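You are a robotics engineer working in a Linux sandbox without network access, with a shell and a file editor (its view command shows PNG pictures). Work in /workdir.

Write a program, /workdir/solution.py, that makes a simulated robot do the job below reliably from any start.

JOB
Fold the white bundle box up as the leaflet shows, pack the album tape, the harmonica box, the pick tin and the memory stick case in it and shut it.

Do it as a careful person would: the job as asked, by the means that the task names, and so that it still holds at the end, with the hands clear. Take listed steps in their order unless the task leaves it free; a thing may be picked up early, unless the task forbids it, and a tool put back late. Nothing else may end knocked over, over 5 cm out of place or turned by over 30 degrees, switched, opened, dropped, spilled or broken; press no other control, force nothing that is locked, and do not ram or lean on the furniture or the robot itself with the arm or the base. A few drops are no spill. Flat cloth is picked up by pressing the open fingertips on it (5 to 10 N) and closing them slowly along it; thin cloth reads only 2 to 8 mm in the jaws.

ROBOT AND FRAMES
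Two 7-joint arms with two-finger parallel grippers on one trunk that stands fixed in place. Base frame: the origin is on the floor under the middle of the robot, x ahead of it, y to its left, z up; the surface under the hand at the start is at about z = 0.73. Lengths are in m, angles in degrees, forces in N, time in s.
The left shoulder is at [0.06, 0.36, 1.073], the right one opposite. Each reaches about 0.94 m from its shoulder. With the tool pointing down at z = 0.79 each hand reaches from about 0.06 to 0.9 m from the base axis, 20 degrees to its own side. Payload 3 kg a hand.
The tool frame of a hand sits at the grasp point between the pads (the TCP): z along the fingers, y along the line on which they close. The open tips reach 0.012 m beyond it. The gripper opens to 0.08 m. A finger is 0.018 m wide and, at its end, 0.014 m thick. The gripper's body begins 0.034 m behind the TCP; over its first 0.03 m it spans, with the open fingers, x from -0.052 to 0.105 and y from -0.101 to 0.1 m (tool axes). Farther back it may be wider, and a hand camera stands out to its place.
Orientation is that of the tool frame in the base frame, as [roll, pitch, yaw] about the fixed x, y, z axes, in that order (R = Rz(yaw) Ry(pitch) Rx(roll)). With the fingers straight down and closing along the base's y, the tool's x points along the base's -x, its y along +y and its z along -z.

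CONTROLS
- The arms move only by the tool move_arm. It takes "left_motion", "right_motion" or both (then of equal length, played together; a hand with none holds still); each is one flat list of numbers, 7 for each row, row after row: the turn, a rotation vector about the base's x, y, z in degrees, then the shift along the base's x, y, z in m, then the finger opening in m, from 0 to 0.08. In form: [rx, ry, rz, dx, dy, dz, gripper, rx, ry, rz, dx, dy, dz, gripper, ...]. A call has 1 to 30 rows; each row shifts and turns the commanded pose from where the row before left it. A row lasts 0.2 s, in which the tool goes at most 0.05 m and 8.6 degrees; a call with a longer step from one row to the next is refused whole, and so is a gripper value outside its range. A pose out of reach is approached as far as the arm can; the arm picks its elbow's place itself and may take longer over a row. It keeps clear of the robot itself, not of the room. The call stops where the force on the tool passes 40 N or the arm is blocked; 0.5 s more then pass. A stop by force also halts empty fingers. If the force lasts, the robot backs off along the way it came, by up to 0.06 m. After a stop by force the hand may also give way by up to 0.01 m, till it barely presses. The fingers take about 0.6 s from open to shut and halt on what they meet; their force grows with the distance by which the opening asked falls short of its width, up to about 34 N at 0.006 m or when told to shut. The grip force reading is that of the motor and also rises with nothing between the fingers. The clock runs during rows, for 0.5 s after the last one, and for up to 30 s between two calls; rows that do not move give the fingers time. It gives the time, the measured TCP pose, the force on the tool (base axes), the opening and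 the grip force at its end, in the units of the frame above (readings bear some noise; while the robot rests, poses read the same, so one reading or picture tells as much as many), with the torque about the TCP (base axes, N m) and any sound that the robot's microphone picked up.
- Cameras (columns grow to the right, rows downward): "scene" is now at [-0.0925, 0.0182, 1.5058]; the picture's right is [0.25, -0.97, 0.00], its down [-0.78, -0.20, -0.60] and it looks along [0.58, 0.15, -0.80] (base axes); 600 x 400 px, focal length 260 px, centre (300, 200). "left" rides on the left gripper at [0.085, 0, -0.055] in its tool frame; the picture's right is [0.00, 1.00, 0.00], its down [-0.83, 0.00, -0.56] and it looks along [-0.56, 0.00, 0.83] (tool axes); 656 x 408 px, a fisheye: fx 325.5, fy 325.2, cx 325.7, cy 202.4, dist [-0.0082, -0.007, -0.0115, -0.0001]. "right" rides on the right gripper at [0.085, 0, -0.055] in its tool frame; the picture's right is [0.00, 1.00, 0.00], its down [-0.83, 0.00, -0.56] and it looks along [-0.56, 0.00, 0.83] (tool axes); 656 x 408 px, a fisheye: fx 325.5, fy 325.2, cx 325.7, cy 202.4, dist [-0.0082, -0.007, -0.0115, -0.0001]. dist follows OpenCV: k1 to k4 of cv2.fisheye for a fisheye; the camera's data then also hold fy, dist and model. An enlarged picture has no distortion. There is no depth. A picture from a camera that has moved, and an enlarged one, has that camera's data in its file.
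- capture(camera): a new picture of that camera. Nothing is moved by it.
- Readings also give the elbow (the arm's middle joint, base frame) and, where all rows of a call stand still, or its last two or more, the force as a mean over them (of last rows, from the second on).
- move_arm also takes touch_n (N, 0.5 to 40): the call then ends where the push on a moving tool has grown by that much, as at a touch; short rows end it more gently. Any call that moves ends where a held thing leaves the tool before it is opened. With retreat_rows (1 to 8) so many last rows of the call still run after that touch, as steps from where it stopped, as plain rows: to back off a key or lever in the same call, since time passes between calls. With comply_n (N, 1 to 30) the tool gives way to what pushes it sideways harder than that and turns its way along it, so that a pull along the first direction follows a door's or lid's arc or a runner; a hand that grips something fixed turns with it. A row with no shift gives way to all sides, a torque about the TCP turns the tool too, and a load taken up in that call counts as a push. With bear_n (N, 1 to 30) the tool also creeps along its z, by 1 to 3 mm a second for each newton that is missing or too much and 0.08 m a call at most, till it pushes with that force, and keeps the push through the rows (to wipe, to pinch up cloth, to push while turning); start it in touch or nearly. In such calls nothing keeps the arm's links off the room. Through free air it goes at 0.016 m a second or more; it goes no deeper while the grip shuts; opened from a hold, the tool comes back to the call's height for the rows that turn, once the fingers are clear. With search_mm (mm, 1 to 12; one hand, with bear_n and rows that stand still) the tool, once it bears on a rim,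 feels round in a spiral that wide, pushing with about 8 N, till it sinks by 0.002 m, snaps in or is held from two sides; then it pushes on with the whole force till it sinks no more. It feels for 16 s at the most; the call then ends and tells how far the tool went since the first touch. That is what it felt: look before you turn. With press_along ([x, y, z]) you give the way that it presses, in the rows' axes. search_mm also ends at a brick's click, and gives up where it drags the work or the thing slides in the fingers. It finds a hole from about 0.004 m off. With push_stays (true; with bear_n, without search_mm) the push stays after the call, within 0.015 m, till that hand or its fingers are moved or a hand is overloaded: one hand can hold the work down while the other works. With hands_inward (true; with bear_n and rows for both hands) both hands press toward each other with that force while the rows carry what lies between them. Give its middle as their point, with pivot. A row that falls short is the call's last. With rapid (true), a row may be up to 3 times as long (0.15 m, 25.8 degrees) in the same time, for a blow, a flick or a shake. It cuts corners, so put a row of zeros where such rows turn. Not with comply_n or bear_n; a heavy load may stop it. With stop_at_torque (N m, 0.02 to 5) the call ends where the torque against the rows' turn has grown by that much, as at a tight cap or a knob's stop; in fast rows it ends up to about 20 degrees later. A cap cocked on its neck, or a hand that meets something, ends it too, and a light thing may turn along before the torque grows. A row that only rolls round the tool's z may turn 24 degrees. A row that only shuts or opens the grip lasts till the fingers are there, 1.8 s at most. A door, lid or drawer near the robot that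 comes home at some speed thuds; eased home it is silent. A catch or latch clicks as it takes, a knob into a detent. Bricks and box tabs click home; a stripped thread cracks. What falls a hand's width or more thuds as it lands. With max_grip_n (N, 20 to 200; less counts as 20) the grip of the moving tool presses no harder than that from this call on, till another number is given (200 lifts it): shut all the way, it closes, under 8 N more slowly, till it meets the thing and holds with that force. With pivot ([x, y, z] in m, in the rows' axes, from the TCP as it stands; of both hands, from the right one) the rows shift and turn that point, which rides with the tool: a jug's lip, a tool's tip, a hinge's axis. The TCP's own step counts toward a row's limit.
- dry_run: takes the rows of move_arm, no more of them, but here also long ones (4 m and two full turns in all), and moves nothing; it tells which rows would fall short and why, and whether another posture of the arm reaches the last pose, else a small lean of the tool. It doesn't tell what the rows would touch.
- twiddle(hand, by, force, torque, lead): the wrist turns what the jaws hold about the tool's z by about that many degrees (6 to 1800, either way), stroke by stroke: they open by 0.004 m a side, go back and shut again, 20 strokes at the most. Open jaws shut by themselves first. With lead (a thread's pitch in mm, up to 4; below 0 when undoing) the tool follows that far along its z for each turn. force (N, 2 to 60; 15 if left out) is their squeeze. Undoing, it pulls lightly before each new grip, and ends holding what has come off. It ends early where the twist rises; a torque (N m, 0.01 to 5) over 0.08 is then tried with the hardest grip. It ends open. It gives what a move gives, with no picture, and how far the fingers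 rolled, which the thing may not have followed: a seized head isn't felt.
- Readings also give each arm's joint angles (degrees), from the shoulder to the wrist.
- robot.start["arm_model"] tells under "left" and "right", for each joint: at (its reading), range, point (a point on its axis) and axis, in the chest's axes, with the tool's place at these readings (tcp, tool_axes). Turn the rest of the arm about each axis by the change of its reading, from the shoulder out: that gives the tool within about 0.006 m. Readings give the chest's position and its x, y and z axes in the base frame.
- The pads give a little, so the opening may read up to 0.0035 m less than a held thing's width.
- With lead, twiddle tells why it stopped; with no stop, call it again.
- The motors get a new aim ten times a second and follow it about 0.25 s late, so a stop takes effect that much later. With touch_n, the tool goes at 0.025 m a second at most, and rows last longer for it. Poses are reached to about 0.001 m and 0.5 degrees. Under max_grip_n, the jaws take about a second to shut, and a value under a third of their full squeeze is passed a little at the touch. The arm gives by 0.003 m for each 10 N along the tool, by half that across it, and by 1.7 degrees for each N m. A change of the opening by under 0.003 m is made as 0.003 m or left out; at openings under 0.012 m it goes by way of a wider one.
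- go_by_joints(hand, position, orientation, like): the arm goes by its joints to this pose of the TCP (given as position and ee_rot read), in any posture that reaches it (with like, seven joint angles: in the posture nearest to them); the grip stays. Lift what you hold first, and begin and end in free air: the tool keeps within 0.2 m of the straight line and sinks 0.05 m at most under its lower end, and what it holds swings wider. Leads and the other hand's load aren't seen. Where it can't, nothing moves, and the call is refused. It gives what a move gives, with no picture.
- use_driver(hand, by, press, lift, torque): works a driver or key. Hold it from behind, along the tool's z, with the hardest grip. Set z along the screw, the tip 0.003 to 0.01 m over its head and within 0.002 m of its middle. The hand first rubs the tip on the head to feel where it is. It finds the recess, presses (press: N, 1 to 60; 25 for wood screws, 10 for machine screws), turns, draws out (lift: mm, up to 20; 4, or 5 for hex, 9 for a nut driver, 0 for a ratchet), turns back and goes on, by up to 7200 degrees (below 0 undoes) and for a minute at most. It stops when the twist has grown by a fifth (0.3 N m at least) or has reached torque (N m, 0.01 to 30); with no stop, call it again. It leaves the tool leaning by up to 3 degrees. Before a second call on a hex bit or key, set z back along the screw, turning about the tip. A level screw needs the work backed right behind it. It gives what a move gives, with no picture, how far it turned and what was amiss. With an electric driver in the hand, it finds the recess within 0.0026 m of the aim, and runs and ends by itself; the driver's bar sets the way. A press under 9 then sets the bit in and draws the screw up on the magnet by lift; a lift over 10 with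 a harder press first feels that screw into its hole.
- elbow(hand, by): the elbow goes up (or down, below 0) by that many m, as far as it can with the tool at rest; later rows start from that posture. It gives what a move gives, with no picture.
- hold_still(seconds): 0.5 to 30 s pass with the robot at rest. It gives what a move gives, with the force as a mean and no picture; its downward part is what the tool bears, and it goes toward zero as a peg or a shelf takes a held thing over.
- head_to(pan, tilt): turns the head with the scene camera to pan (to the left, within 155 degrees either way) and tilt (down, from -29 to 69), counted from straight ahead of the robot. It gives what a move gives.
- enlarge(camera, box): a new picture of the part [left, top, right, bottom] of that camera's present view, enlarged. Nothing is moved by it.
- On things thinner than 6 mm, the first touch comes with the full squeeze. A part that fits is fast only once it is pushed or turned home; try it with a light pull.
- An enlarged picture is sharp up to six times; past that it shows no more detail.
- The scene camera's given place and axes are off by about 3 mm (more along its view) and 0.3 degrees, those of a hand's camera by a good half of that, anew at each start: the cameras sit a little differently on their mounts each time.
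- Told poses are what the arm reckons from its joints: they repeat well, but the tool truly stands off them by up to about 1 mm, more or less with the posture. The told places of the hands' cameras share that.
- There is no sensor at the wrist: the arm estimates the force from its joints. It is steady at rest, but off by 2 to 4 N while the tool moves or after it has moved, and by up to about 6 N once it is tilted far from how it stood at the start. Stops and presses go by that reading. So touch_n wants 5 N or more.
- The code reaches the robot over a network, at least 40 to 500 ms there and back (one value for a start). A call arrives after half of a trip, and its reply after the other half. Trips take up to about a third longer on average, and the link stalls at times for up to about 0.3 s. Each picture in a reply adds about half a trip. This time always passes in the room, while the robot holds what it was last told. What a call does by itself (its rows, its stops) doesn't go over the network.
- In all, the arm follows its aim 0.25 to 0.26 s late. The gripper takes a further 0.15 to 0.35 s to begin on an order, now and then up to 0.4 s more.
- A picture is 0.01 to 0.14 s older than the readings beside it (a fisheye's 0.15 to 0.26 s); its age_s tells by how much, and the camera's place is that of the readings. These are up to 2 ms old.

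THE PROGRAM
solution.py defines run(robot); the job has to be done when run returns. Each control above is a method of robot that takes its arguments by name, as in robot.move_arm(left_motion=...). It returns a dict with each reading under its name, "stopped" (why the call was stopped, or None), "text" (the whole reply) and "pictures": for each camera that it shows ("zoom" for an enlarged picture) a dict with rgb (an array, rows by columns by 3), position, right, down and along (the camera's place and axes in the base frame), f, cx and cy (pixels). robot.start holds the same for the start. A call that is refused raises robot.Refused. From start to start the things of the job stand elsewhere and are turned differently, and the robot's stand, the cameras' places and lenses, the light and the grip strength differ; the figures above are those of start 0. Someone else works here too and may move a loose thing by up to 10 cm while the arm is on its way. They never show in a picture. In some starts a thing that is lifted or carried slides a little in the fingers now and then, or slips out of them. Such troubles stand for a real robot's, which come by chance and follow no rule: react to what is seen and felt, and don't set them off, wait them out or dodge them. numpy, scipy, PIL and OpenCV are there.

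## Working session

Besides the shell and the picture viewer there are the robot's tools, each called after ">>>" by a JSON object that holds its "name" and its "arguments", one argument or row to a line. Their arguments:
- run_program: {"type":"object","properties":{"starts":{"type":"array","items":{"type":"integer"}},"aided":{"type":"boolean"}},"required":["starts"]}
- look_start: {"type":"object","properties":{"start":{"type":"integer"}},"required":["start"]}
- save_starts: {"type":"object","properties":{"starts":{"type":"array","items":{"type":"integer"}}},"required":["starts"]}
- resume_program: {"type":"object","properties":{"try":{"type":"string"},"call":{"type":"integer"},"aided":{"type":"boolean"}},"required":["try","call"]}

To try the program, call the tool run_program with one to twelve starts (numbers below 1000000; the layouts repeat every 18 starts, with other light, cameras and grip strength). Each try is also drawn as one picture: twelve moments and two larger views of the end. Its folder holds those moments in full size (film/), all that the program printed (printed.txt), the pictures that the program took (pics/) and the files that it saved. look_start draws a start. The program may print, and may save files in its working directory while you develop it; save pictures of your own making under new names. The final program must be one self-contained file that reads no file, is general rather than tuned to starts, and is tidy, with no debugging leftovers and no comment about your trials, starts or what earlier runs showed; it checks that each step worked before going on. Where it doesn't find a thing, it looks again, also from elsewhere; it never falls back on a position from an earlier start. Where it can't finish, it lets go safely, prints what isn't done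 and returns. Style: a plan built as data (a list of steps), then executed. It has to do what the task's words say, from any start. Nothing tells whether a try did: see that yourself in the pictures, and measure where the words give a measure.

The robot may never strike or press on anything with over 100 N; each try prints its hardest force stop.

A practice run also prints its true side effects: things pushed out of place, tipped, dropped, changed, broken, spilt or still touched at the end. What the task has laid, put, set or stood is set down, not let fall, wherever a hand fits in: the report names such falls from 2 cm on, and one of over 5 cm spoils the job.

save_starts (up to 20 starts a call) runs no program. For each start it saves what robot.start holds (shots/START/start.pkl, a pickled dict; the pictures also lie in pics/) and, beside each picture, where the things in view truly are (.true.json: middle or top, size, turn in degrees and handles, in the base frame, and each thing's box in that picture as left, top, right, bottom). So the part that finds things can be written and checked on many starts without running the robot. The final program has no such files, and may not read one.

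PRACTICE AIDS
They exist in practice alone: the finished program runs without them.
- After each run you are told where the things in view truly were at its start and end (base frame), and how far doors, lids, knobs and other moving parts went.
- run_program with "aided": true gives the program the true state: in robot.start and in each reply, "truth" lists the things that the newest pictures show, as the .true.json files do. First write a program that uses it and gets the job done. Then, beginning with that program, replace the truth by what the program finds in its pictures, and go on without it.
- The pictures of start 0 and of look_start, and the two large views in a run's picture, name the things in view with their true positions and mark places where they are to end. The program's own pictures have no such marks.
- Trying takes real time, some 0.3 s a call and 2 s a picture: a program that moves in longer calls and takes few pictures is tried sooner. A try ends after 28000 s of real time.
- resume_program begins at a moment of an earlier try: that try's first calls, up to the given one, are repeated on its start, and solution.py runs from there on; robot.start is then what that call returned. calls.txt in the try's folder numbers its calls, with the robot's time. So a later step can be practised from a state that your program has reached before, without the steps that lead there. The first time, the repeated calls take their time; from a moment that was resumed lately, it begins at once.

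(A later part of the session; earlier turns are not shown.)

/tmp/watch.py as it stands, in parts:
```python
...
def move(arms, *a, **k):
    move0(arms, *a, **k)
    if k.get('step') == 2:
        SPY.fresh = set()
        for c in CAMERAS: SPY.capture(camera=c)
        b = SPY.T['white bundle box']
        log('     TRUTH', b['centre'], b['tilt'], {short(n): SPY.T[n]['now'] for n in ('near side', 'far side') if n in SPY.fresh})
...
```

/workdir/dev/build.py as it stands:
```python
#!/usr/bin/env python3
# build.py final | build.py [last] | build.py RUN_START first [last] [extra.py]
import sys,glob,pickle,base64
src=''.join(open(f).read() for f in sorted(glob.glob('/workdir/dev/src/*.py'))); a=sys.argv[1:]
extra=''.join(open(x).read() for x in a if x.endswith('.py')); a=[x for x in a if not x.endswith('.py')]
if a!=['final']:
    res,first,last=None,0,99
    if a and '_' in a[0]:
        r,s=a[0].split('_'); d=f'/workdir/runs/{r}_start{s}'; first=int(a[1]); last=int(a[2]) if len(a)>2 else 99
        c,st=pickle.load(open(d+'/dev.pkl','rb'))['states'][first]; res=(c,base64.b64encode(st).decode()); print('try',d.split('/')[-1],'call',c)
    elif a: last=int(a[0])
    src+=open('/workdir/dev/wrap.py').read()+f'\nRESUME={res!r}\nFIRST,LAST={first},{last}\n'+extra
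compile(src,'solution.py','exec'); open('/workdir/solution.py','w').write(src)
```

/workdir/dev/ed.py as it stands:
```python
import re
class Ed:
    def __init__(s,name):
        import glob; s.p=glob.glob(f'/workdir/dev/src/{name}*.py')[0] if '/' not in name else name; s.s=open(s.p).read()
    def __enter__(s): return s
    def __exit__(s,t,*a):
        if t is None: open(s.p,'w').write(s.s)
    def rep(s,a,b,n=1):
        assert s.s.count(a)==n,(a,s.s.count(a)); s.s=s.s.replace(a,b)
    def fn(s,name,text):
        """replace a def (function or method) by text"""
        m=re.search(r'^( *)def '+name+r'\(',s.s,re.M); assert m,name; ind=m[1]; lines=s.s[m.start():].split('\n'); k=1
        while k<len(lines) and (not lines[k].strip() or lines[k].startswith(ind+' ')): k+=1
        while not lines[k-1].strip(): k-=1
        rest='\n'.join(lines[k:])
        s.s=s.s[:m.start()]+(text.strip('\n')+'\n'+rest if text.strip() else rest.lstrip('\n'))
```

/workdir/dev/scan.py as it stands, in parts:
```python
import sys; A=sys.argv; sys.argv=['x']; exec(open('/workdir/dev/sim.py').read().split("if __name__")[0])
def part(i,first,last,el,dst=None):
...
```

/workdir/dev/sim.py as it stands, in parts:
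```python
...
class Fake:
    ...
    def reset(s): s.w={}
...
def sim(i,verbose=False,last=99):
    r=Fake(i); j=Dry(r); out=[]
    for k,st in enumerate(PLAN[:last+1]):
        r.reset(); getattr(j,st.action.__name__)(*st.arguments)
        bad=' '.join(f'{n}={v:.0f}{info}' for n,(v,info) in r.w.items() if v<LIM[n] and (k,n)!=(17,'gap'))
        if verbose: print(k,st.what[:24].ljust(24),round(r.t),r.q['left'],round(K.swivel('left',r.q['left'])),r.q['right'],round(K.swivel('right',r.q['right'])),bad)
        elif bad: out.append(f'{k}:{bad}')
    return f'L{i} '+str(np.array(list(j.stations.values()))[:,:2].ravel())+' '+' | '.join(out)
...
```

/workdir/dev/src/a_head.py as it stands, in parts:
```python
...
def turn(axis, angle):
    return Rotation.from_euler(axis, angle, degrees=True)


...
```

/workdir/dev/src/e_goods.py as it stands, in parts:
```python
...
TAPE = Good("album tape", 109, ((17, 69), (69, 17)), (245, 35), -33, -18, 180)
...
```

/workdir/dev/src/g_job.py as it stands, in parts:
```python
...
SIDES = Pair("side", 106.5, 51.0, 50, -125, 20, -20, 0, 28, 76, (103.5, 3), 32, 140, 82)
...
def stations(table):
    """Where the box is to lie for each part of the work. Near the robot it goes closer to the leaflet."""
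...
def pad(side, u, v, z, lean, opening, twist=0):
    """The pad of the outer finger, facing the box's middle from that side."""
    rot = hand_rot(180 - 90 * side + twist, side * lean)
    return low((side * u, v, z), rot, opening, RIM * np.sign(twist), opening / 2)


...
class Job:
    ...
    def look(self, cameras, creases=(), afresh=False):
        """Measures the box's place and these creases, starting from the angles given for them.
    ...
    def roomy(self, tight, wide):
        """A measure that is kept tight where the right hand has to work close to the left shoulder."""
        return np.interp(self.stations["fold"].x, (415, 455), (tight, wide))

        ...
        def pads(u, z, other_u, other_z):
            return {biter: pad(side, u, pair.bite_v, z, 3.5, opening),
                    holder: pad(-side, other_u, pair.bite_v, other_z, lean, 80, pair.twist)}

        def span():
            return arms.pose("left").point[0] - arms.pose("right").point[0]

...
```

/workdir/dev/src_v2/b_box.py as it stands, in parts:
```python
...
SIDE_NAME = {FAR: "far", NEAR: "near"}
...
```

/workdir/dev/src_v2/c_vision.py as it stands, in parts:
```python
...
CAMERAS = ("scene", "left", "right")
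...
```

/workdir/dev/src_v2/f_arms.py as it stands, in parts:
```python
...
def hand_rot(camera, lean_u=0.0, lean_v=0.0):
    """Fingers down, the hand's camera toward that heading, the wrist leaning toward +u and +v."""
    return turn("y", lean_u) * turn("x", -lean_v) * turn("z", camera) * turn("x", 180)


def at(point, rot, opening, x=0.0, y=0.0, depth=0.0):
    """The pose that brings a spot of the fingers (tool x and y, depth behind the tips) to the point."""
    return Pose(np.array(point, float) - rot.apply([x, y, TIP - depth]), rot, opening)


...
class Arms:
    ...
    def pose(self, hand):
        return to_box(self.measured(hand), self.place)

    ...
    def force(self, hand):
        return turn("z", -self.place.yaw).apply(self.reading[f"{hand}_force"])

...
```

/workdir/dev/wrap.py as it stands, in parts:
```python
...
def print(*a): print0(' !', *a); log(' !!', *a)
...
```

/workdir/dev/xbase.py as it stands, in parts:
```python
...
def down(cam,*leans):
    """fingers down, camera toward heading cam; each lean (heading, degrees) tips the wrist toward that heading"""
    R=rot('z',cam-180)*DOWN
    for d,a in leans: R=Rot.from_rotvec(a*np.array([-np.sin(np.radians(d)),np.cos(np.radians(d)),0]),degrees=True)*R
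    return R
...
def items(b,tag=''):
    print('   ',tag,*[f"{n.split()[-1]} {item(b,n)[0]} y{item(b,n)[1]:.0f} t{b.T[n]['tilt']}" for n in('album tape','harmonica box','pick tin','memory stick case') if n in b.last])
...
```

```bash
cd /workdir/dev; cat kin.py; cat sim.py
```

```text
import pickle,numpy as np
from scipy.spatial.transform import Rotation as Rot
M=pickle.load(open('/workdir/shots/0/start.pkl','rb'))['arm_model']
CH=np.array([0,0,1073.1])
def rod(a,t):
    K=np.array([[0,-a[2],a[1]],[a[2],0,-a[0]],[-a[1],a[0],0]]); return np.eye(3)+np.sin(t)*K+(1-np.cos(t))*K@K
PT={h:np.array(M[h]['point'])*1000+CH for h in M}; AX={h:np.array(M[h]['axis'])/np.linalg.norm(M[h]['axis'],axis=1)[:,None] for h in M}
def fk(h,q):
    R=np.eye(3); t=np.zeros(3); P=[];A=[]
    for i in range(7):
        P.append(R@PT[h][i]+t); A.append(R@AX[h][i])
        Q=rod(AX[h][i],np.radians(q[i]-M[h]['at'][i])); t=t+R@(PT[h][i]-Q@PT[h][i]); R=R@Q
    return np.array(P),np.array(A),R@(np.array(M[h]['tcp'])*1000+CH)+t,R@np.array(M[h]['tool_axes']).T
def swivel(h,q):
    P,A,p,R=fk(h,q); w=P[5]-P[0]; w/=np.linalg.norm(w); e=P[3]-P[0]; e-=w*(e@w); up=np.array([0,0,1.])-w*w[2]; up/=np.linalg.norm(up)
    return np.degrees(np.arctan2(e@np.cross(up,w),e@up))   # + = elbow to the left
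def seg(a,b,r,n=None):
    n=n or max(2,int(np.linalg.norm(b-a)/20)+1); return np.c_[np.linspace(a,b,n),np.full(n,r)]
def hand_spheres(p,R,g=40):
    T=lambda x,y,z: p+R@np.array([x,y,z],float)
    S={'body':np.vstack([seg(T(0,-82,-54),T(0,82,-54),20)]+[seg(T(x,-80,-80),T(x,80,-80),22) for x in(-9,9)]),
       'fingers':np.vstack([np.vstack([seg(T(0,s*(g/2+7),4),T(0,s*(g/2+7),-6),8.5),seg(T(0,s*(g/2+9),-10),T(0,s*(g/2+15),-30),11)]) for s in(-1,1)]),
       'cam':np.vstack([seg(T(85,0,-57),T(85,0,-60),25),seg(T(85,0,-80),T(40,0,-100),14)]),
       'box':seg(T(-36,-15,-62),T(-36,15,-62),17),
       'l7':seg(T(0,0,-130),T(0,0,-250),47),'grip':seg(T(30,0,-132),T(62,0,-132),26)}
    return S
def spheres(h,q,g=40,side=-1):
    P,A,p,R=fk(h,q); S=hand_spheres(p,R,g); w=P[5]; a=A[5]*side; f=A[4]; f=f*np.sign(f@(P[3]-w))
    S['l6']=seg(w,P[6],48)
    S['wrist']=seg(w-a*5,w+a*75,50)
    S['fore']=np.vstack([seg(w+f*200,w+f*384,58),seg(w+a*75,w+f*200+a*60,40)])
    S['elbow']=seg(P[3]-A[3]*60,P[3]+A[3]*60,62)
    S['upper']=seg(P[0],P[2],62)
    S['sh']=seg(P[0]-A[1]*60,P[0]+A[1]*60,66)
    S['base']=np.vstack([seg(P[0],P[0]-(0,0,200),66),seg(P[0]-(20,0,280),P[0]-(60,0,280),90)])
    return S
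def gap(S,T):
    best=(1e9,)
    for a in S:
        for b in T:
            d=(np.linalg.norm(S[a][:,None,:3]-T[b][None,:,:3],axis=2)-S[a][:,None,3]-T[b][None,:,3]).min()
            if d<best[0]: best=(round(d),a,b)
    return best
def ik(h,p,R,q0,sw=None,it=60):
    """nearest solution (least-norm steps); with sw the swivel is held"""
    q=np.array(q0,float); lo,hi=np.array(M[h]['range']).T
    for _ in range(it):
        P,A,t,Q=fk(h,q); e=np.r_[p-t,200*Rot.from_matrix(R@Q.T).as_rotvec()]
        J=np.vstack([np.cross(A,t-P).T,200*A.T])
        if sw is not None:
            s=swivel(h,q); J=np.vstack([J,[200*(swivel(h,q+np.eye(7)[i]*.01)-s)/.01 for i in range(7)]]); e=np.r_[e,200*np.radians(sw-s)]
        n=np.linalg.norm(e)
        if n<.05: break
        q=np.clip(q+np.degrees(J.T@np.linalg.solve(J@J.T+30*np.eye(len(e)),e*min(1,60/n))),lo,hi)
    return q,n
# offline kinematic check of the plan:  sim.py [layouts] [first step] [last step]
import sys,glob,pickle
sys.path.insert(0,'/workdir/dev')
import kin as K
for f in sorted(glob.glob('/workdir/dev/src/*.py')): exec(compile(open(f).read(),f,'exec'))
np.set_printoptions(precision=0,suppress=True,linewidth=200)
LAY=pickle.load(open('/workdir/dev/layouts.pkl','rb'))
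PLAN=[st for stage in PLAN for st in stage.steps]
class Refused(Exception): pass
class Fake:
    Refused=Refused
    def __init__(s,i):
        s.start=pickle.load(open(f'/workdir/shots/{i}/start.pkl','rb')); s.t=0; s.i=i
        s.q={h:np.array(s.start[h+'_joint angles']) for h in HANDS}; s.g={h:80. for h in HANDS}
        s.cmd={h:(1000*np.array(s.start[h+'_position']),turn('xyz',s.start[h+'_ee_rot'])) for h in HANDS}
        s.table,_,T=LAY[i]; s.T=T; lf=T.get('box leaflet')
        s.leaf=(np.array(lf['centre'][:2])*1000,lf['yaw']+90) if lf else (np.array([s.table[2]+108,LAY[i][1][1]+50]),0)
        s.wall=s.table[1] if i!=8 else 770; s.reset(); s.goods=[n for n in('album tape','harmonica box','pick tin','memory stick case')]
    def reset(s): s.w={}
    def rec(s,k,v,info=''):
        if k not in s.w or v<s.w[k][0]: s.w[k]=(v,info)
    def check(s):
        S={h:K.spheres(h,s.q[h],s.g[h]) for h in HANDS}
        A={h:np.vstack([v for k,v in S[h].items() if k not in('base','sh','upper')]) for h in HANDS}
        d=np.linalg.norm(A['left'][:,None,:3]-A['right'][None,:,:3],axis=2)-A['left'][:,None,3]-A['right'][None,:,3]
        if d.min()<s.w.get('gap',(1e9,))[0]: s.rec('gap',d.min(),'/'.join(K.gap(S['left'],S['right'])[1:]) if d.min()<30 else '')
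        g=K.gap({k:S['left'][k] for k in('base','sh','upper')},{k:v for k,v in S['right'].items() if k not in('base','sh','upper','fingers')}); s.rec('sh',g[0],g[1]+'/'+g[2]); g=K.gap({'base':S['left']['base']},{k:S['right'][k] for k in('body','cam','l7')}); s.rec('base',g[0],g[2])
        for h in HANDS:
            a=A[h]; l=turn('z',-s.leaf[1]).apply(a[:,:3]-(*s.leaf[0],730))
            z=np.clip(l[:,2],0,265); front=-96.5+z*96.5/265*1.0
            dx=np.maximum(front-l[:,0],0)*cos(20); dy=np.maximum(abs(l[:,1])-210,0); dz=np.maximum(l[:,2]-265,0)
            s.rec('leaf',(np.sqrt(dx**2+dy**2+dz**2)-a[:,3]).min(),h[0])
            s.rec('wall',*min(((np.hypot(np.maximum(s.wall-v[:,1],0),np.maximum(s.table[0]-25-v[:,0],0))-v[:,3]).min(),k) for k,v in S[h].items()))
            lo,hi=np.array(K.M[h]['range']).T; m=np.minimum(s.q[h]-lo,hi-s.q[h]); s.rec('lim',m.min(),f'{h[0]}{m.argmin()+1}')
            own=K.gap({k:S[h][k] for k in('body','cam','l7','grip','l6','wrist')},{k:S[h][k] for k in('base','sh','upper')}); s.rec('own',own[0],h[0]+own[1]+'/'+own[2])
            for n in s.goods:
                t=s.T[n]; l=abs(turn('z',-t['yaw']).apply(a[:,:3]-1000*np.array(t['centre'])))-500*np.array(t['size'])
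                s.rec('goods',(np.linalg.norm(np.maximum(l,0),axis=1)-a[:,3]).min(),n[:5])
    def reply(s):
        r={'stopped':None,'text':'heard: click, click','t':s.t}
        for h in HANDS: r.update({h+'_position':s.cmd[h][0]/1000,h+'_ee_rot':s.cmd[h][1].as_euler('xyz',degrees=True),h+'_opening':max(s.g[h],2.7)/1000,h+'_force':np.array([19.*(1 if h=='left' else -1),0,5]),h+'_joint angles':s.q[h]})
        return r
    def hold_still(s,seconds): s.t+=seconds; return s.reply()
    def move_arm(s,left_motion=None,right_motion=None,**k):
        R={h:np.reshape(m,(-1,7)) for h,m in zip(HANDS,(left_motion,right_motion)) if m is not None}; n=len(next(iter(R.values()))); assert n<=30; acc=0
        for i in range(n):
            for h in R:
                r=R[h][i]; assert np.linalg.norm(r[:3])<=8.6 and np.linalg.norm(r[3:6])<=.05
                s.cmd[h]=(s.cmd[h][0]+r[3:6]*1000,Rotation.from_rotvec(r[:3],degrees=True)*s.cmd[h][1]); s.g[h]=r[6]*1000+8*(h=='right' and abs(r[6]*1000+8-getattr(s,'width',-99))<.1)
                acc+=np.linalg.norm(r[3:6])*1000+3*np.linalg.norm(r[:3])
            if acc>20 or i==n-1:
                acc=0
                for h in R:
                    s.q[h],e=K.ik(h,s.cmd[h][0],s.cmd[h][1].as_matrix(),s.q[h],it=12); s.rec('reach',-e,h[0])
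                s.check()
        s.t+=.2*n+.9; return s.reply()
    def go_by_joints(s,hand,position,orientation,like):
        p,R=1000*np.array(position),turn('xyz',orientation); q,e=K.ik(hand,p,R.as_matrix(),like)
        if e>1: s.rec('refused',-e,hand[0]); raise Refused()
        q0=s.q[hand]; n=int(abs(q-q0).max()/10)+1
        for k in range(n): s.q[hand]=q0+(q-q0)*(k+1)/n; s.check()
        s.cmd[hand]=(p,R); s.t+=1+n*.25; return s.reply()
near_end=lambda p,s,g,*a: g.length/2
class Dry(Job):
    def picture(s,*c): pass
    def pictures(s,*c): pass
    def look(s,cameras,creases=(),**k):
        s.robot.t+=1+.3*len(cameras); s.box.update(dict(creases)); return {k:0 for k in dict(creases)}
    def find_blank(s):
        t,b,_=LAY[s.robot.i]; s.adopt(dict(zip(('x','y','yaw'),b))); s.stations=stations(Table(t[0],t[2],t[3])); T=s.robot.T; s.white=dict(right=0)
        for g in GOODS: t=T[g.name]; s.goods[g]=Found(1000*t['centre'][0],1000*t['centre'][1],t['yaw']+90*(g is CASE),9,*g.faces[0])
    def see_good(s,g,*a,**k):
        s.robot.width=g.faces[0][0]; s.robot.t+=1.2
        if g.name in s.robot.goods: s.robot.goods.remove(g.name)
        elif g is TAPE and s.goods[g].floor==CARD: s.goods[g]=s.goods[g]._replace(width=69,height=17)
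        return True
    def calibrate(s): s.reach_edges(SIDES)
time.sleep=lambda t: 0
LIM={'base':44,'sh':36,'gap':20,'leaf':8,'wall':15,'lim':5,'own':10,'goods':8,'reach':-1,'refused':0}
def sim(i,verbose=False,last=99):
    r=Fake(i); j=Dry(r); out=[]
    for k,st in enumerate(PLAN[:last+1]):
        r.reset(); getattr(j,st.action.__name__)(*st.arguments)
        bad=' '.join(f'{n}={v:.0f}{info}' for n,(v,info) in r.w.items() if v<LIM[n] and (k,n)!=(17,'gap'))
        if verbose: print(k,st.what[:24].ljust(24),round(r.t),r.q['left'],round(K.swivel('left',r.q['left'])),r.q['right'],round(K.swivel('right',r.q['right'])),bad)
        elif bad: out.append(f'{k}:{bad}')
    return f'L{i} '+str(np.array(list(j.stations.values()))[:,:2].ravel())+' '+' | '.join(out)
if __name__=='__main__':
    ls=[int(x) for x in sys.argv[1].split(',')] if sys.argv[1]!='all' else range(18)
    if len(ls)==1: print(sim(ls[0],True))
    else:
        from multiprocessing import Pool
        for l in Pool(2).imap(sim,ls): print(l)
```

```bash
cd /workdir/dev; export OMP_NUM_THREADS=1; cat > /tmp/e.py <<'E'
import sys; sys.path.insert(0,'/workdir/dev')
from ed import Ed
with Ed('g_') as e:
    e.rep('''        for rise, more in ((0.18, 0), (0.3, 0), (0.41, 0), (0.51, 0), (0.59, 2), (0.66, 5)):
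            if more and flat - span() > pair.width / 7:
                break
            z = rise * pair.width
            u += shortening - np.clip((pair.squeeze + more - side * arms.force(biter)[0]) / 1.8, -3, 3)
''','''        for z in pair.width * np.array([0.18, 0.3, 0.41, 0.51, 0.6, 0.68]):
            if z > 0.55 * pair.width and flat - span() > pair.width / 7:
                break
            u += shortening - np.clip((pair.squeeze - side * arms.force(biter)[0]) / 1.8, -3, 3)
''')
E
python3 /tmp/e.py
cat > /tmp/s1.py <<'E'
import sys,glob,re
src=open('/workdir/dev/sim.py').read().split("if __name__")[0]
for lean,op in((3.5,74),(5.5,74),(7.5,74)):
  for extra in (0,1):
    s=src.replace("open(f).read()","open(f).read().replace('self.roomy(74, 46), self.roomy(3.5, 1.5)','self.roomy(%s, 46), self.roomy(%s, 1.5)').replace('flat - span() > pair.width / 7','%s')"%(op,lean,'False' if extra else 'True'))
    G={'__name__':'x'}; exec(s,G); out=[]
    for i in(4,7,1):
        r=G['Fake'](i); j=G['Dry'](r)
        for k,st in enumerate(G['PLAN'][:6]):
            r.reset(); getattr(j,st.action.__name__)(*st.arguments)
        out.append(f"L{i} x{j.stations['fold'].x:.0f} "+' '.join(f'{n}={v:.0f}{info}' for n,(v,info) in r.w.items() if n in('gap','leaf','base','sh')))
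    print(lean,op,extra,' | '.join(out),flush=True)
E
python3 /tmp/s1.py
```

```text
3.5 74 0 L4 x413 gap=28wrist/l7 sh=47base/body base=47body leaf=20l | L7 x421 gap=31 sh=57sh/l7 base=60body leaf=20l | L1 x438 gap=35 sh=84sh/l7 base=91body leaf=27l
3.5 74 1 L4 x413 gap=20wrist/l7 sh=47base/body base=47body leaf=20l | L7 x421 gap=23wrist/l7 sh=57sh/l7 base=60body leaf=20l | L1 x438 gap=24wrist/body sh=84sh/l7 base=91body leaf=27l
5.5 74 0 L4 x413 gap=36 sh=47base/body base=47body leaf=18l | L7 x421 gap=37 sh=57sh/l7 base=60body leaf=18l | L1 x438 gap=38 sh=84sh/l7 base=91body leaf=26l
5.5 74 1 L4 x413 gap=28wrist/l7 sh=47base/body base=47body leaf=18l | L7 x421 gap=28wrist/body sh=57sh/l7 base=60body leaf=18l | L1 x438 gap=27wrist/body sh=84sh/l7 base=91body leaf=26l
7.5 74 0 L4 x413 gap=40 sh=47base/body base=47body leaf=15l | L7 x421 gap=40 sh=57sh/l7 base=60body leaf=16l | L1 x438 gap=41 sh=84sh/l7 base=91body leaf=25l
7.5 74 1 L4 x413 gap=33 sh=47base/body base=47body leaf=15l | L7 x421 gap=34 sh=57sh/l7 base=60body leaf=16l | L1 x438 gap=30wrist/body sh=84sh/l7 base=91body leaf=25l
```

```bash
cd /workdir/dev; sed -i 's/self.roomy(74, 46), self.roomy(3.5, 1.5)/self.roomy(74, 46), self.roomy(7.5, 1.5)/' src/g_job.py; python3 build.py 126_223 5 5
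```

```text
try 126_start223 call 53
```

>>> {"name": "resume_program", "arguments": {
  "try": "126_start223",
  "call": 53,
  "aided": true
}}

```text
start 223: the program ran to its end; ended at 294 s after 133 calls; force stops 0; side effects: none; picture: runs/130_start223/film.png
truly, at the start (base frame, m): white bundle box middle [0.458, 0.266, 0.731], turned -11.0 degrees; album tape middle [0.531, -0.107, 0.773], turned -95.0 degrees; white bundle box inside top [0.458, 0.268, 0.733], turned -11.0 degrees; harmonica box middle [0.441, -0.098, 0.751], turned -95.0 degrees; pick tin middle [0.361, -0.041, 0.748], turned -95.0 degrees; memory stick case middle [0.352, -0.135, 0.747], turned -95.0 degrees; box leaflet middle [0.748, 0.263, 0.863], turned -91.0 degrees; white bundle box right back ear middle [0.608, 0.351, 0.731], turned to 0.0 degrees (shut 90.0, open 0.0); white bundle box right side middle [0.587, 0.242, 0.731], turned to 0.0 degrees (shut 90.0, open 0.0); white bundle box back wall middle [0.479, 0.377, 0.731], turned to -0.0 degrees (shut 90.0, open 0.0); white bundle box right lid wing middle [0.619, 0.462, 0.731], turned to 0.0 degrees (shut 90.0, open 0.0); white bundle box lid middle [0.499, 0.482, 0.731], turned to 0.0 degrees (shut 90.0, open 0.0); white bundle box right front ear middle [0.566, 0.131, 0.731], turned to -0.0 degrees (shut 90.0, open 0.0); bundle goods board middle [0.436, -0.098, 0.742], turned -95.0 degrees; white bundle box front wall middle [0.437, 0.156, 0.731], turned to -0.0 degrees (shut 90.0, open 0.0); white bundle box left back ear middle [0.349, 0.401, 0.731], turned to 0.0 degrees (shut 90.0, open 0.0)
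truly, at the end (base frame, m): white bundle box middle [0.408, 0.256, 0.732], turned 1.0 degrees; white bundle box inside top [0.408, 0.258, 0.733], turned 1.0 degrees; harmonica box middle [0.441, -0.098, 0.751], turned -95.0 degrees; pick tin middle [0.361, -0.041, 0.748], turned -95.0 degrees; memory stick case middle [0.352, -0.135, 0.747], turned -95.0 degrees; white bundle box left front ear middle [0.278, 0.142, 0.732], turned to -0.1 degrees (shut 90.0, open 0.0); white bundle box right back ear middle [0.538, 0.37, 0.74], turned to 0.0 degrees (shut 90.0, open 0.0); white bundle box right side middle [0.539, 0.258, 0.74], turned to 18.0 degrees (shut 90.0, open 0.0); white bundle box left side middle [0.276, 0.254, 0.732], turned to 0.9 degrees (shut 90.0, open 0.0); white bundle box front wall middle [0.41, 0.144, 0.732], turned to -0.1 degrees (shut 90.0, open 0.0); white bundle box wall top middle [0.41, 0.115, 0.731], turned to 0.2 degrees (shut 90.0, open 0.0); white bundle box back wall middle [0.407, 0.368, 0.732], turned to -0.2 degrees (shut 90.0, open 0.0); white bundle box inner wall middle [0.41, 0.087, 0.732], turned to -0.0 degrees (shut 90.0, open 0.0); white bundle box right lid wing middle [0.527, 0.48, 0.732], turned to 1.3 degrees (shut 90.0, open 0.0); white bundle box right front ear middle [0.54, 0.145, 0.74], turned to 0.0 degrees (shut 90.0, open 0.0); box leaflet middle [0.748, 0.263, 0.863], turned -91.0 degrees
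truly, parts that move: white bundle box right back ear turns from 90 (shut) to 0 (open) degrees: 0 at the start, 0 to 0 on the way, 0 at the end; white bundle box right side turns from 90 (shut) to 0 (open) degrees: 0 at the start, 0 to 26.2 on the way, 18 at the end; white bundle box back wall turns from 90 (shut) to 0 (open) degrees: -0 at the start, -0.2 to 2.5 on the way, -0.2 at the end; white bundle box right lid wing turns from 90 (shut) to 0 (open) degrees: 0 at the start, 0 to 1.3 on the way, 1.3 at the end; white bundle box lid turns from 90 (shut) to 0 (open) degrees: 0 at the start, -0.1 to 0.3 on the way, 0.2 at the end; white bundle box right front ear turns from 90 (shut) to 0 (open) degrees: -0 at the start, -0 to -0 on the way, 0 at the end; white bundle box front wall turns from 90 (shut) to 0 (open) degrees: -0 at the start, -0.1 to -0 on the way, -0.1 at the end; white bundle box left back ear turns from 90 (shut) to 0 (open) degrees: 0 at the start, -0.1 to 0.1 on the way, -0.1 at the end
 ! start the near side's crease: the card has sprung back
 ! start the near side's crease: the card has sprung back
 ! start the near side's crease: the card has sprung back
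5 TROUBLE at call 111
 ! raise the sides: could not start the near side's crease
 ! start the near side's crease: the card has sprung back
 ! start the near side's crease: the card has sprung back
END ns=1 fs=18 nfe=-0 ffe=0 nbe=-0 fbe=0 front=-0 top=0 inner=-0 back=-0 lid=0 nw=0 fw=1 flap=0
```

```bash
cd /workdir; for r in 130; do cut -c1-200 runs/${r}_start223/log.txt | sed -n '2,24p'; done
```

```text
   54 move t71.6 l p[137.7  71.9  50.2] f[-1.2 -1.2  0.3] g80.2/0 r p[-134.    50.5   44.6] f[-1.  -1.8 -0.2] g74.1/0 
   55 move t72.9 l p[135.2  71.9  25.4] f[ 0.6 -0.9  1.1] g80.2/0 r p[-132.6   50.2   19.9] f[-1.  -0.4 -0.2] g74.1/0 
   56 move t74.2 l p[128.2  71.5  21.9] f[0.  0.2 0.6] g80.2/0 r p[-124.9   50.1   16.3] f[-1.4  0.2  0.2] g74.1/0 
   57 move t75.5 l p[128.1  71.6  19.8] f[0.  0.1 0.4] g80.2/0 r p[-124.8   50.3   14.6] f[-1.6 -1.8  3.7] g74.1/0 
   58 move t77.0 l p[121.4  72.   19.5] f[ 2.4 -0.2  0.4] g80.2/0 r p[-119.7   51.    14.4] f[-4.4 -3.5  4.2] g74.5/2 
   59 move t78.6 l p[121.2  72.   18.1] f[10.1 -2.2  6.3] g80.2/0 r p[-118.9   50.9   14.1] f[-12.5  -4.2   4.7] g75.2/6 
   60 move t80.7 l p[122.2  72.5  18.1] f[12.7 -1.7  5.5] g80.2/0 r p[-117.4   51.3   23. ] f[-14.5  -2.6  -0.9] g75.6/8 
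   61 move t82.4 l p[123.3  72.9  18.1] f[17.4 -1.3  3.8] g80.2/0 r p[-115.    52.1   28.4] f[-19.2  -2.8  -1. ] g76.4/10 
   62 move t84.0 l p[124.3  72.8  18.4] f[19.7 -0.3  5. ] g80.2/0 r p[-113.6   52.5   34.7] f[-20.5  -1.7   0. ] g76.8/11 
   63 move t85.5 l p[124.6  72.7  18.4] f[20.9 -0.7  4.5] g80.2/0 r p[-112.2   52.8   40.1] f[-22.4  -2.    0.2] g76.8/12 
   64 move t87.5 l p[124.9  72.8  18.6] f[21.4 -0.9  4.9] g80.2/0 r p[-111.4   52.9   44.2] f[-23.4  -1.8   0.4] g77.1/12 
   65 move t89.0 l p[125.3  72.8  18.7] f[22.7 -1.   4.9] g80.2/0 r p[-110.3   52.9   49.3] f[-25.9  -1.2   0.5] g77.1/13 
   66 move t92.3 l p[119.1  72.4  18. ] f[3.2 0.2 3.6] g80.2/1 r p[-118.7   50.5   31.7] f[ 0.2 -1.1 -0.7] g78.3/0 
   67 move t93.6 l p[121.1  71.9  19.4] f[-1.7 -0.5 -0.8] g80.2/0 r p[-122.6   50.5   31.3] f[ 0.5 -1.9 -0.6] g74.1/0 
   68 move t95.3 l p[138.   72.2  27.3] f[-0.4 -0.9 -0.8] g80.2/0 r p[-134.5   50.3   26.7] f[-0.7  0.  -1.1] g74.1/0 
   69 move t96.2 l p[137.6  72.5  58.8] f[-1.   0.1 -0.8] g80.2/0 r p[-134.3   49.9   54. ] f[-0.7  1.  -1.8] g74.1/0 
   70 move t98.0 l p[137.7  72.   59. ] f[-1.4 -0.1 -0.4] g80.2/0 r p[-137.9 -125.3   62. ] f[-0.3 -0.5 -0.2] g60.0/0 
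   LOOK n118-0 d0.3 2s 73 err -0.4 -0.7 yaw 0.3/0 ns=2~4/0
 !! start the near side's crease: the card has sprung back
   74 move t103.4 l p[138.5  72.2  48.9] f[-0.6  0.2  0.4] g80.2/0 r p[-134.6   50.1   44.5] f[-0.  -2.5 -0.2] g74.1/0 
   75 move t104.7 l p[136.   72.1  24.4] f[-0.3 -0.3  0.2] g80.2/0 r p[-132.8   50.7   20.2] f[ 1.7 -1.7 -0.7] g74.1/0 
   76 move t106.0 l p[128.6  71.6  21. ] f[-0.3 -1.6 -0.3] g80.2/0 r p[-124.7   50.4   16.7] f[ 1.3 -1.6 -0.2] g74.1/0 
   77 move t107.2 l p[128.7  71.8  18.9] f[-0.4 -1.4  0.5] g80.2/0 r p[-124.7   50.5   14.4] f[ 0.6 -2.6  2.3] g74.1/0 
```

```bash
cd /workdir/dev; export OMP_NUM_THREADS=1; cat > /tmp/e.py <<'E'
import sys; sys.path.insert(0,'/workdir/dev')
from ed import Ed
with Ed('g_') as e:
    e.rep('''        flat = span()
        for z in pair.width * np.array([0.18, 0.3, 0.41, 0.51, 0.6, 0.68]):
            if z > 0.55 * pair.width and flat - span() > pair.width / 7:
                break
''','''        for z in pair.width * np.array([0.18, 0.3, 0.41, 0.51]):
''')
    e.rep('''        def span():
            return arms.pose("left").point[0] - arms.pose("right").point[0]

''','')
    e.rep('''        """Clamps the blank between two pads, one of which lifts its edge till the crease takes a set."""
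''','''        """Clamps the blank between two pads, one of which lifts its edge till the crease takes a set.

        The holding hand stands almost level, so that its inner finger keeps the blank down.
        """
''')
    e.rep('''        opening, lean = 76 if pair is SIDES else 46, 1.5
''','''        opening, pitch = 76 if pair is SIDES else 46, 0
''')
    e.rep('''            opening, lean = self.roomy(74, 46), self.roomy(7.5, 1.5)
''','''            opening, pitch = self.roomy(74, 46), self.roomy(7, 0)
''')
    e.rep('''other_z, lean, 80, pair.twist)}''','''other_z, 1.5, 80, pair.twist, pitch)}''')
    e.rep('''def pad(side, u, v, z, lean, opening, twist=0):
    """The pad of the outer finger, facing the box's middle from that side."""
    rot = hand_rot(180 - 90 * side + twist, side * lean)
''','''def pad(side, u, v, z, lean, opening, twist=0, pitch=0):
    """The pad of the outer finger, facing the box's middle from that side. A pitch tips the wrist to the camera."""
    rot = hand_rot(180 - 90 * side + twist, side * lean) * turn("y", -pitch)
''')
E
python3 /tmp/e.py
cat > /tmp/s1.py <<'E'
import sys,glob,re
src=open('/workdir/dev/sim.py').read().split("if __name__")[0]
for pitch in(0,5,8,11):
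    s=src.replace("open(f).read()","open(f).read().replace('self.roomy(7, 0)','self.roomy(%s, 0)')"%pitch)
    G={'__name__':'x'}; exec(s,G); out=[]
    print(G['pad'](1,157,50,0,1.5,80,-20,pitch).rot.apply([0,0,-275]))
    for i in(4,7,1,0):
        r=G['Fake'](i); j=G['Dry'](r)
        for k,st in enumerate(G['PLAN'][:6]):
            r.reset(); getattr(j,st.action.__name__)(*st.arguments)
        out.append(f"L{i} x{j.stations['fold'].x:.0f} "+' '.join(f'{n}={v:.0f}{info}' for n,(v,info) in r.w.items() if n in('gap','leaf','wall','lim')))
    print(pitch,' | '.join(out),flush=True)
E
python3 /tmp/s1.py
```

```text
[  7.   0. 275.]
0 L4 x413 gap=21wrist/l7 leaf=23l wall=90elbow lim=39l4 | L7 x421 gap=26wrist/l7 leaf=22l wall=119elbow lim=41l4 | L1 x438 gap=32 leaf=28l wall=72elbow lim=36r4 | L0 x522 gap=24fore/l7 leaf=30l wall=100elbow lim=36r2
[ 15.  23. 274.]
5 L4 x413 gap=29wrist/l7 leaf=21l wall=73elbow lim=39l4 | L7 x421 gap=32 leaf=21l wall=105elbow lim=41l4 | L1 x438 gap=35 leaf=27l wall=65elbow lim=36r4 | L0 x522 gap=24fore/l7 leaf=30l wall=100elbow lim=36r2
[ 20.  36. 272.]
8 L4 x413 gap=35 leaf=20l wall=63elbow lim=40l4 | L7 x421 gap=36 leaf=20l wall=96elbow lim=41l4 | L1 x438 gap=36 leaf=27l wall=61elbow lim=36r4 | L0 x522 gap=24fore/l7 leaf=30l wall=100elbow lim=36r2
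[ 25.  49. 269.]
11 L4 x413 gap=42 leaf=19l wall=52elbow lim=40l4 | L7 x421 gap=41 leaf=20l wall=88elbow lim=41l4 | L1 x438 gap=38 leaf=26l wall=56elbow lim=36r4 | L0 x522 gap=24fore/l7 leaf=30l wall=100elbow lim=36r2
```

```bash
cd /workdir/dev; sed -i 's/self.roomy(7, 0)/self.roomy(8, 0)/' src/g_job.py; python3 build.py 126_223 5 8
```

```text
try 126_start223 call 53
```

>>> {"name": "resume_program", "arguments": {
  "try": "126_start223",
  "call": 53,
  "aided": true
}}

```text
start 223: the program ran to its end; ended at 146 s after 40 calls; force stops 0; side effects: none; picture: runs/131_start223/film.png
truly, at the start (base frame, m): white bundle box middle [0.458, 0.266, 0.731], turned -11.0 degrees; album tape middle [0.531, -0.107, 0.773], turned -95.0 degrees; white bundle box inside top [0.458, 0.268, 0.733], turned -11.0 degrees; harmonica box middle [0.441, -0.098, 0.751], turned -95.0 degrees; pick tin middle [0.361, -0.041, 0.748], turned -95.0 degrees; memory stick case middle [0.352, -0.135, 0.747], turned -95.0 degrees; box leaflet middle [0.748, 0.263, 0.863], turned -91.0 degrees; white bundle box right back ear middle [0.608, 0.351, 0.731], turned to 0.0 degrees (shut 90.0, open 0.0); white bundle box right side middle [0.587, 0.242, 0.731], turned to 0.0 degrees (shut 90.0, open 0.0); white bundle box back wall middle [0.479, 0.377, 0.731], turned to -0.0 degrees (shut 90.0, open 0.0); white bundle box right lid wing middle [0.619, 0.462, 0.731], turned to 0.0 degrees (shut 90.0, open 0.0); white bundle box lid middle [0.499, 0.482, 0.731], turned to 0.0 degrees (shut 90.0, open 0.0); white bundle box right front ear middle [0.566, 0.131, 0.731], turned to -0.0 degrees (shut 90.0, open 0.0); bundle goods board middle [0.436, -0.098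, 0.742], turned -95.0 degrees; white bundle box front wall middle [0.437, 0.156, 0.731], turned to -0.0 degrees (shut 90.0, open 0.0); white bundle box left back ear middle [0.349, 0.401, 0.731], turned to 0.0 degrees (shut 90.0, open 0.0)
truly, at the end (base frame, m): white bundle box middle [0.409, 0.255, 0.732], turned 1.0 degrees; album tape middle [0.531, -0.107, 0.773], turned -95.0 degrees; white bundle box inside top [0.409, 0.257, 0.733], turned 1.0 degrees; harmonica box middle [0.441, -0.098, 0.751], turned -95.0 degrees; pick tin middle [0.361, -0.041, 0.748], turned -95.0 degrees; memory stick case middle [0.352, -0.135, 0.747], turned -95.0 degrees; white bundle box right side middle [0.52, 0.256, 0.757], turned to 79.6 degrees (shut 90.0, open 0.0); white bundle box left side middle [0.299, 0.254, 0.757], turned to 82.8 degrees (shut 90.0, open 0.0); white bundle box right back ear middle [0.52, 0.368, 0.756], turned to -1.0 degrees (shut 90.0, open 0.0); white bundle box left front ear middle [0.3, 0.142, 0.757], turned to -0.4 degrees (shut 90.0, open 0.0); white bundle box right front ear middle [0.522, 0.144, 0.756], turned to -1.0 degrees (shut 90.0, open 0.0); white bundle box left back ear middle [0.298, 0.366, 0.757], turned to -0.3 degrees (shut 90.0, open 0.0); white bundle box front wall middle [0.41, 0.143, 0.732], turned to 0.0 degrees (shut 90.0, open 0.0); white bundle box back wall middle [0.408, 0.368, 0.732], turned to -0.0 degrees (shut 90.0, open 0.0); box leaflet middle [0.748, 0.263, 0.863], turned -91.0 degrees; white bundle box wall top middle [0.41, 0.114, 0.732], turned to 0.2 degrees (shut 90.0, open 0.0)
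truly, parts that move: white bundle box right back ear turns from 90 (shut) to 0 (open) degrees: 0 at the start, -3.5 to 0 on the way, -1 at the end; white bundle box right side turns from 90 (shut) to 0 (open) degrees: 0 at the start, 0 to 136.9 on the way, 79.6 at the end; white bundle box back wall turns from 90 (shut) to 0 (open) degrees: -0 at the start, -0 to 0.8 on the way, -0 at the end; white bundle box right lid wing turns from 90 (shut) to 0 (open) degrees: 0 at the start, 0 to 0.2 on the way, 0.2 at the end; white bundle box lid turns from 90 (shut) to 0 (open) degrees: 0 at the start, -0.1 to 0 on the way, -0 at the end; white bundle box right front ear turns from 90 (shut) to 0 (open) degrees: -0 at the start, -3.4 to -0 on the way, -1 at the end; white bundle box front wall turns from 90 (shut) to 0 (open) degrees: -0 at the start, -0 to 0.1 on the way, 0 at the end; white bundle box left back ear turns from 90 (shut) to 0 (open) degrees: 0 at the start, -13.1 to 0.1 on the way, -0.3 at the end
END ns=83 fs=80 nfe=-0 ffe=-1 nbe=-0 fbe=-1 front=0 top=0 inner=-0 back=-0 lid=-0 nw=0 fw=0
```

```bash
cd /workdir; for r in 131; do cut -c1-200 runs/${r}_start223/log.txt | sed -n '2,22p'; grep -E "LOOK|!!|STRAY" runs/${r}_start223/log.txt; done
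```

```text
   54 move t71.6 l p[137.1  73.4  46.3] f[-1.  -1.2  0.2] g80.2/0 r p[-134.6   50.3   45.1] f[-1.1 -1.5  0.1] g74.1/0 
   55 move t72.9 l p[134.6  73.   21.3] f[ 0.5 -1.6  1. ] g80.2/0 r p[-132.3   50.4   20.8] f[-0.8 -0.3 -0.3] g74.1/0 
   56 move t74.2 l p[127.3  73.3  17.7] f[0.  0.  0.5] g80.2/0 r p[-125.    50.5   16.6] f[-0.9  0.   0. ] g74.1/0 
   57 move t75.5 l p[126.5  73.   15.4] f[ 0.8 -0.   1.3] g79.8/0 r p[-124.7   50.9   14.5] f[-2.4 -1.1  2.4] g74.1/1 
   58 move t77.0 l p[120.3  74.   15.6] f[ 2.5 -0.2  0.3] g80.2/0 r p[-120.5   50.6   14.5] f[-6.2 -3.   2.1] g74.9/3 
   59 move t78.7 l p[120.3  73.8  14.9] f[12.2  0.7 11.4] g80.2/0 r p[-119.7   50.8   14.2] f[-12.2  -2.8   2.2] g75.2/6 
   60 move t80.7 l p[120.5  73.8  14.8] f[12.7  0.7 11.2] g80.2/0 r p[-118.9   50.6   21.9] f[-16.3  -3.7  -2.3] g76.0/8 
   61 move t82.4 l p[121.  74.  15.] f[14.9  0.7 10.8] g80.2/0 r p[-116.6   50.7   27.9] f[-18.9  -4.1  -1.7] g76.4/10 
   62 move t84.1 l p[121.2  74.1  15.1] f[15.4  0.5 10.7] g80.2/0 r p[-113.5   51.2   36. ] f[-18.   -3.5   2.1] g76.4/9 
   63 move t85.7 l p[121.2  74.1  15.1] f[15.6  0.7 10.6] g80.2/0 r p[-109.6   51.3   42.9] f[-17.2  -4.1   5.4] g76.4/9 
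   64 move t88.0 l p[117.7  73.5  15.2] f[ 6.1 -0.5  6. ] g80.2/0 r p[-120.4   50.3   31.7] f[-2.5 -1.1 -2.3] g74.5/1 
   65 move t89.3 l p[120.7  73.3  16.1] f[-0.1 -1.1 -1.4] g80.2/0 r p[-122.4   49.7   32. ] f[-0.3 -1.3 -1.9] g74.1/0 
   66 move t91.0 l p[136.4  73.5  23.5] f[-0.9 -1.  -0.5] g80.2/0 r p[-134.7   49.9   27.5] f[-1.  -0.7 -1.3] g74.1/0 
   67 move t92.6 l p[137.5  73.6  55.8] f[-1.2 -0.7 -0.6] g80.2/0 r p[-134.7   50.5   54.9] f[ 1.  -0.3 -1.4] g74.1/0 
   68 move t95.2 l p[137.4  73.4  55.8] f[-1.2 -1.  -0.5] g80.2/0 r p[-137.6 -125.2   62. ] f[ 0.1 -0.5 -0.2] g60.4/0 
   LOOK n139-0 d0.3 1s 71 err -1.0 -1.0 yaw 0.2/0 ns=10~3/14
== 6 turn the hands (call 71)
   72 move t100.4 l p[179.7  28.4  83.8] f[-0.3 -0.4 -0.1] g76.0/0 r p[-172.3  -27.    57.3] f[ 0.5 -1.8  0.1] g76.4/0 
== 7 raise the far side (call 72)
   73 move t101.7 l p[172.6  28.4  25.5] f[-1.2 -1.4  0.1] g76.0/0 r p[-172.7  -27.    24.5] f[-1.1 -2.3 -1.3] g76.4/0 
   74 move t103.7 l p[163.3  29.2  21.8] f[5.5 0.6 0.1] g76.0/0 r p[-164.7  -27.3   14.9] f[-7.6 -3.3  1.3] g76.4/0 
   LOOK n139-0 d0.3 1s 71 err -1.0 -1.0 yaw 0.2/0 ns=10~3/14
   LOOK n207-2 d0.6 0s 81 err 1.5 -0.7 yaw 0.3/0 fs=83~0/80
   LOOK n213-2 d0.5 0s 90 err -0.8 -0.0 yaw 0.5/1 ns=83~0/83
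```

```bash
cd /workdir/dev; export OMP_NUM_THREADS=1; cat > /tmp/e.py <<'E'
import sys; sys.path.insert(0,'/workdir/dev')
from ed import Ed
with Ed('g_') as e:
    e.rep('''        for z in pair.width * np.array([0.18, 0.3, 0.41, 0.51]):
''','''        flat = span()
        for z in pair.width * np.array([0.18, 0.3, 0.41, 0.51]):
''')
    e.rep('''        arms.move(**pads(edge + 13, 30, edge + 13, 30))
''','''        def span():
            return arms.pose("left").point[0] - arms.pose("right").point[0]

        arms.move(**pads(edge + 13, 30, edge + 13, 30))
''')
    e.rep('''        arms.move(**pads(edge - 2.5, pair.width / 3, other_u - 5, -4), step=3)
''','''        if flat - span() > pair.width / 8 and side * arms.force(biter)[0] > 10:
            self.box[name] = 9
        arms.move(**pads(edge - 2.5, pair.width / 3, other_u - 5, -4), step=3)
''')
    e.rep('''        self.look(CAMERAS, {f"{SIDE_NAME[side]} {pair.name}": 9})
''','''        self.look(CAMERAS, {name: 9})
''')
    e.rep('''        arms, edge = self.arms, pair.hinge + pair.width
        biter, holder''','''        arms, edge, name = self.arms, pair.hinge + pair.width, f"{SIDE_NAME[side]} {pair.name}"
        biter, holder''')
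    e.rep('''so that its inner finger keeps the blank down.
''','''so that its inner finger keeps the blank down. The fold is
        felt by the hands' coming closer under load, and then looked at.
''')
E
python3 /tmp/e.py; cat src/e_goods.py
cat > /tmp/upush.py <<'E'
carry0 = Job.carry_over
def carry_over(job, good, v):
    s = carry0(job, good, v)
    return s + (38, 0) if good is TAPE and not job.corrections[good] else s
Job.carry_over = carry_over
E
python3 build.py 126_216 30 33 /tmp/upush.py
```

```text
# ---------------------------------------------------------------- the goods

FELT = 9.0        # height of the board on which the goods stand
FINGER_ROW = 272  # below this row a hand's camera sees the fingers

# Faces are the widths and heights with which a thing can rest; u, v and camera tell how it is packed.
Good = namedtuple("Good", "name length faces hue u v camera")
TAPE = Good("album tape", 109, ((17, 69), (69, 17)), (245, 35), -33, -18, 180)
HARMONICA = Good("harmonica box", 108, ((34, 24), (24, 34)), (47, 8), -33, 54, 180)
TIN = Good("pick tin", 50, ((50, 18),), (355, 14), 57, 44, 213)
CASE = Good("memory stick case", 70, ((38, 17),), (179, 16), 60, -25, 270)
GOODS = (TAPE, HARMONICA, TIN, CASE)
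Found = namedtuple("Found", "x y yaw floor width height")


def corners(good, found):
    angles = np.arange(0, 360, 20)
    outline = np.c_[cos(angles), sin(angles)] if good is TIN else np.array([(1, 1), (1, -1), (-1, -1), (-1, 1)])
    points = [np.c_[outline * (good.length / 2, found.width / 2), np.full(len(outline), z)] for z in (0, found.height)]
    return turn("z", found.yaw).apply(np.vstack(points)) + (found.x, found.y, found.floor)


def filled(points, shape):
    """A mask of the points' convex hull; they are given as column and row."""
    hull = cv2.convexHull(np.rint(16 * np.clip(points, -5000, 5000)).astype(np.int32))
    return cv2.fillConvexPoly(np.zeros(shape, np.uint8), hull, 255, cv2.LINE_AA, 4).astype(np.float32) / 255


def has_hue(hue, middle, span):
    return abs((hue - middle + 180) % 360 - 180) < span


def likeness(picture, good):
    """How much each pixel speaks for the thing. Glare and white print do so a little."""
    rgb = cv2.GaussianBlur(picture.rgb, (0, 0), 0.8)
    hue, saturation, value = cv2.split(cv2.cvtColor(rgb, cv2.COLOR_RGB2HSV))

    def tinted(middle, span, least):
        return has_hue(hue, middle, span) * np.clip((saturation - least) / 0.08, 0, 1) * (value > 8)

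    glare = 0.25 * ((value > 140) & (saturation < 0.25))
    if good is not TAPE:
        return np.maximum(tinted(*good.hue, 0.2), glare)
    felt = has_hue(hue, 215, 15) & (abs(saturation - 0.2) < 0.1) & (value > 40)
    felt_saturation, felt_value = np.median([saturation[felt], value[felt]], 1) if felt.sum() > 500 else (0.2, 90)
    dark = np.clip((0.65 - value / felt_value) / 0.15, 0, 1) * (value > 8) * ~is_table(rgb) * (1 - tinted(25, 20, 0.45))
    if picture.camera != "scene":
        dark[FINGER_ROW:] /= 2
    return np.max([tinted(*good.hue, felt_saturation + 0.03), dark, 0.7 * tinted(335, 35, 0.4), glare], 0)


def edge_field(rgb):
    """Two channels that tell the direction of each pixel's edge, however faint it is."""
    across, down = (cv2.Sobel(np.log(rgb + 10), -1, *order) for order in ((1, 0), (0, 1)))
    field = ((across + 1j * down) ** 2).sum(2)
    return np.dstack([field.real, field.imag]) / (abs(field) + 0.1)[..., None]


def template(shadow, half, margin):
    """What likeness and edge_field should show of a thing whose corners lie at these cells."""
    inside = filled(shadow, (2 * half + 1,) * 2)
    around = cv2.dilate(inside, np.ones((2 * margin + 1,) * 2)) - inside
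    lines = np.zeros((*inside.shape, 2), np.float32)
    for points in (shadow, shadow[len(shadow) // 2:]):
        rim = cv2.convexHull(np.rint(16 * points).astype(np.int32))[:, 0]
        for start, end in zip(rim, np.roll(rim, 1, 0)):
            twice = 2 * np.arctan2(*(end - start)[::-1])
            cv2.line(lines, start.tolist(), end.tolist(), (-np.cos(twice), -np.sin(twice)), shift=4)
    return np.dstack([inside / max(inside.sum(), 1) - 0.6 * around / max(around.sum(), 1),
                      lines / max(lines.any(2).sum(), 1)]).astype(np.float32)


def fit_good(picture, state, good, guess, span, others=(), faces=None, stay=0.0):
    """Slides the thing's silhouette over the picture, within span of the guess, which is favoured by stay.

    Gives the best score and place. The glossy tape is hard to tell from its shadow, so its edges settle its place.
    """
    evidence, eye = likeness(picture, good), picture.mount(state)[0]
    for other in others:
        evidence *= 1 - filled(picture.pixels(corners(*other), state), evidence.shape)
    layers = np.dstack([evidence, picture.rgb]).astype(np.float32)

    def best_match(found, reach, cell, turns, colour=1.0):
        half = int(100 / cell)
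        steps = cell * np.arange(-half - reach // cell, half + reach // cell + 1)
        x, y = np.meshgrid(found.x + steps, found.y + steps)
        top = found.floor + found.height
        pixels = picture.pixels(np.dstack([x, y, np.full_like(x, top)]), state)
        plane, matches = cv2.remap(layers, pixels.astype(np.float32), None, cv2.INTER_LINEAR), []
        plane = np.dstack([colour * plane[..., 0], edge_field(plane[..., 1:])]).astype(np.float32)
        for yaw in found.yaw + np.array([0] if good is TIN else turns):
            rays = corners(good, found._replace(yaw=yaw)) - eye
            shadow = (eye + rays * (top - eye[2]) / rays[:, 2:])[:, :2] - (found.x, found.y)
            scores = cv2.matchTemplate(plane, template(shadow / cell + half, half, 6 // cell), cv2.TM_CCORR)
            row, column = np.add(np.unravel_index(scores.argmax(), scores.shape), half)
            matches.append((scores.max(), found._replace(x=x[row, column], y=y[row, column], yaw=yaw)))
        return max(matches)

    fits = []
    for rank, (width, height) in enumerate(faces or good.faces):
        resting = guess._replace(width=width, height=height)
        for found in (resting, best_match(resting, span, 3, np.arange(-90, 90, 6))[1]):
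            for search in ((30, 2, np.arange(-12, 13, 2)), (20, 1, np.arange(-4, 5))):
                score, found = best_match(found, *search, 0.4 if good is TAPE else 1)
            merit = score
            if good is TAPE:
                slid = [found._replace(x=found.x + way * cos(found.yaw), y=found.y + way * sin(found.yaw))
                        for way in range(-42, 43, 6)]
                found = max(best_match(place, 4, 1, [-1.5, 0, 1.5], 0.1) for place in slid)[1]
                merit, score = (best_match(found, 1, 1, [0], colour)[0] for colour in (0.5, 1))
            bonus = stay * (np.hypot(found.x - guess.x, found.y - guess.y) < 6) - 0.08 * rank
            fits.append((merit + bonus, score + bonus, found))
    return max(fits)[1:]


def near_end(picture, state, good, middle, heading):
    """How far a thing held over the box reaches from the middle of its underside, along the heading."""
    reach = np.arange(0.1 * good.length, 86)
    lines = [turn("z", heading).apply(np.c_[reach, 0 * reach + aside, 0 * reach]) for aside in (0, -30, 30)]
    colours = picture.colours(picture.pixels(middle + np.array(lines), state))
    hue, saturation, value = cv2.split(cv2.cvtColor(colours, cv2.COLOR_RGB2HSV))
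    if good is TAPE:
        seen = value[0] < 0.55 * value[1:].min(0)
    else:
        seen = has_hue(hue[0], good.hue[0], 2 * good.hue[1]) & (saturation[0] > (0.55 if good is HARMONICA else 0.25))
    return reach[np.cumsum(seen - 0.4).argmax()]
try 126_start216 call 251
```

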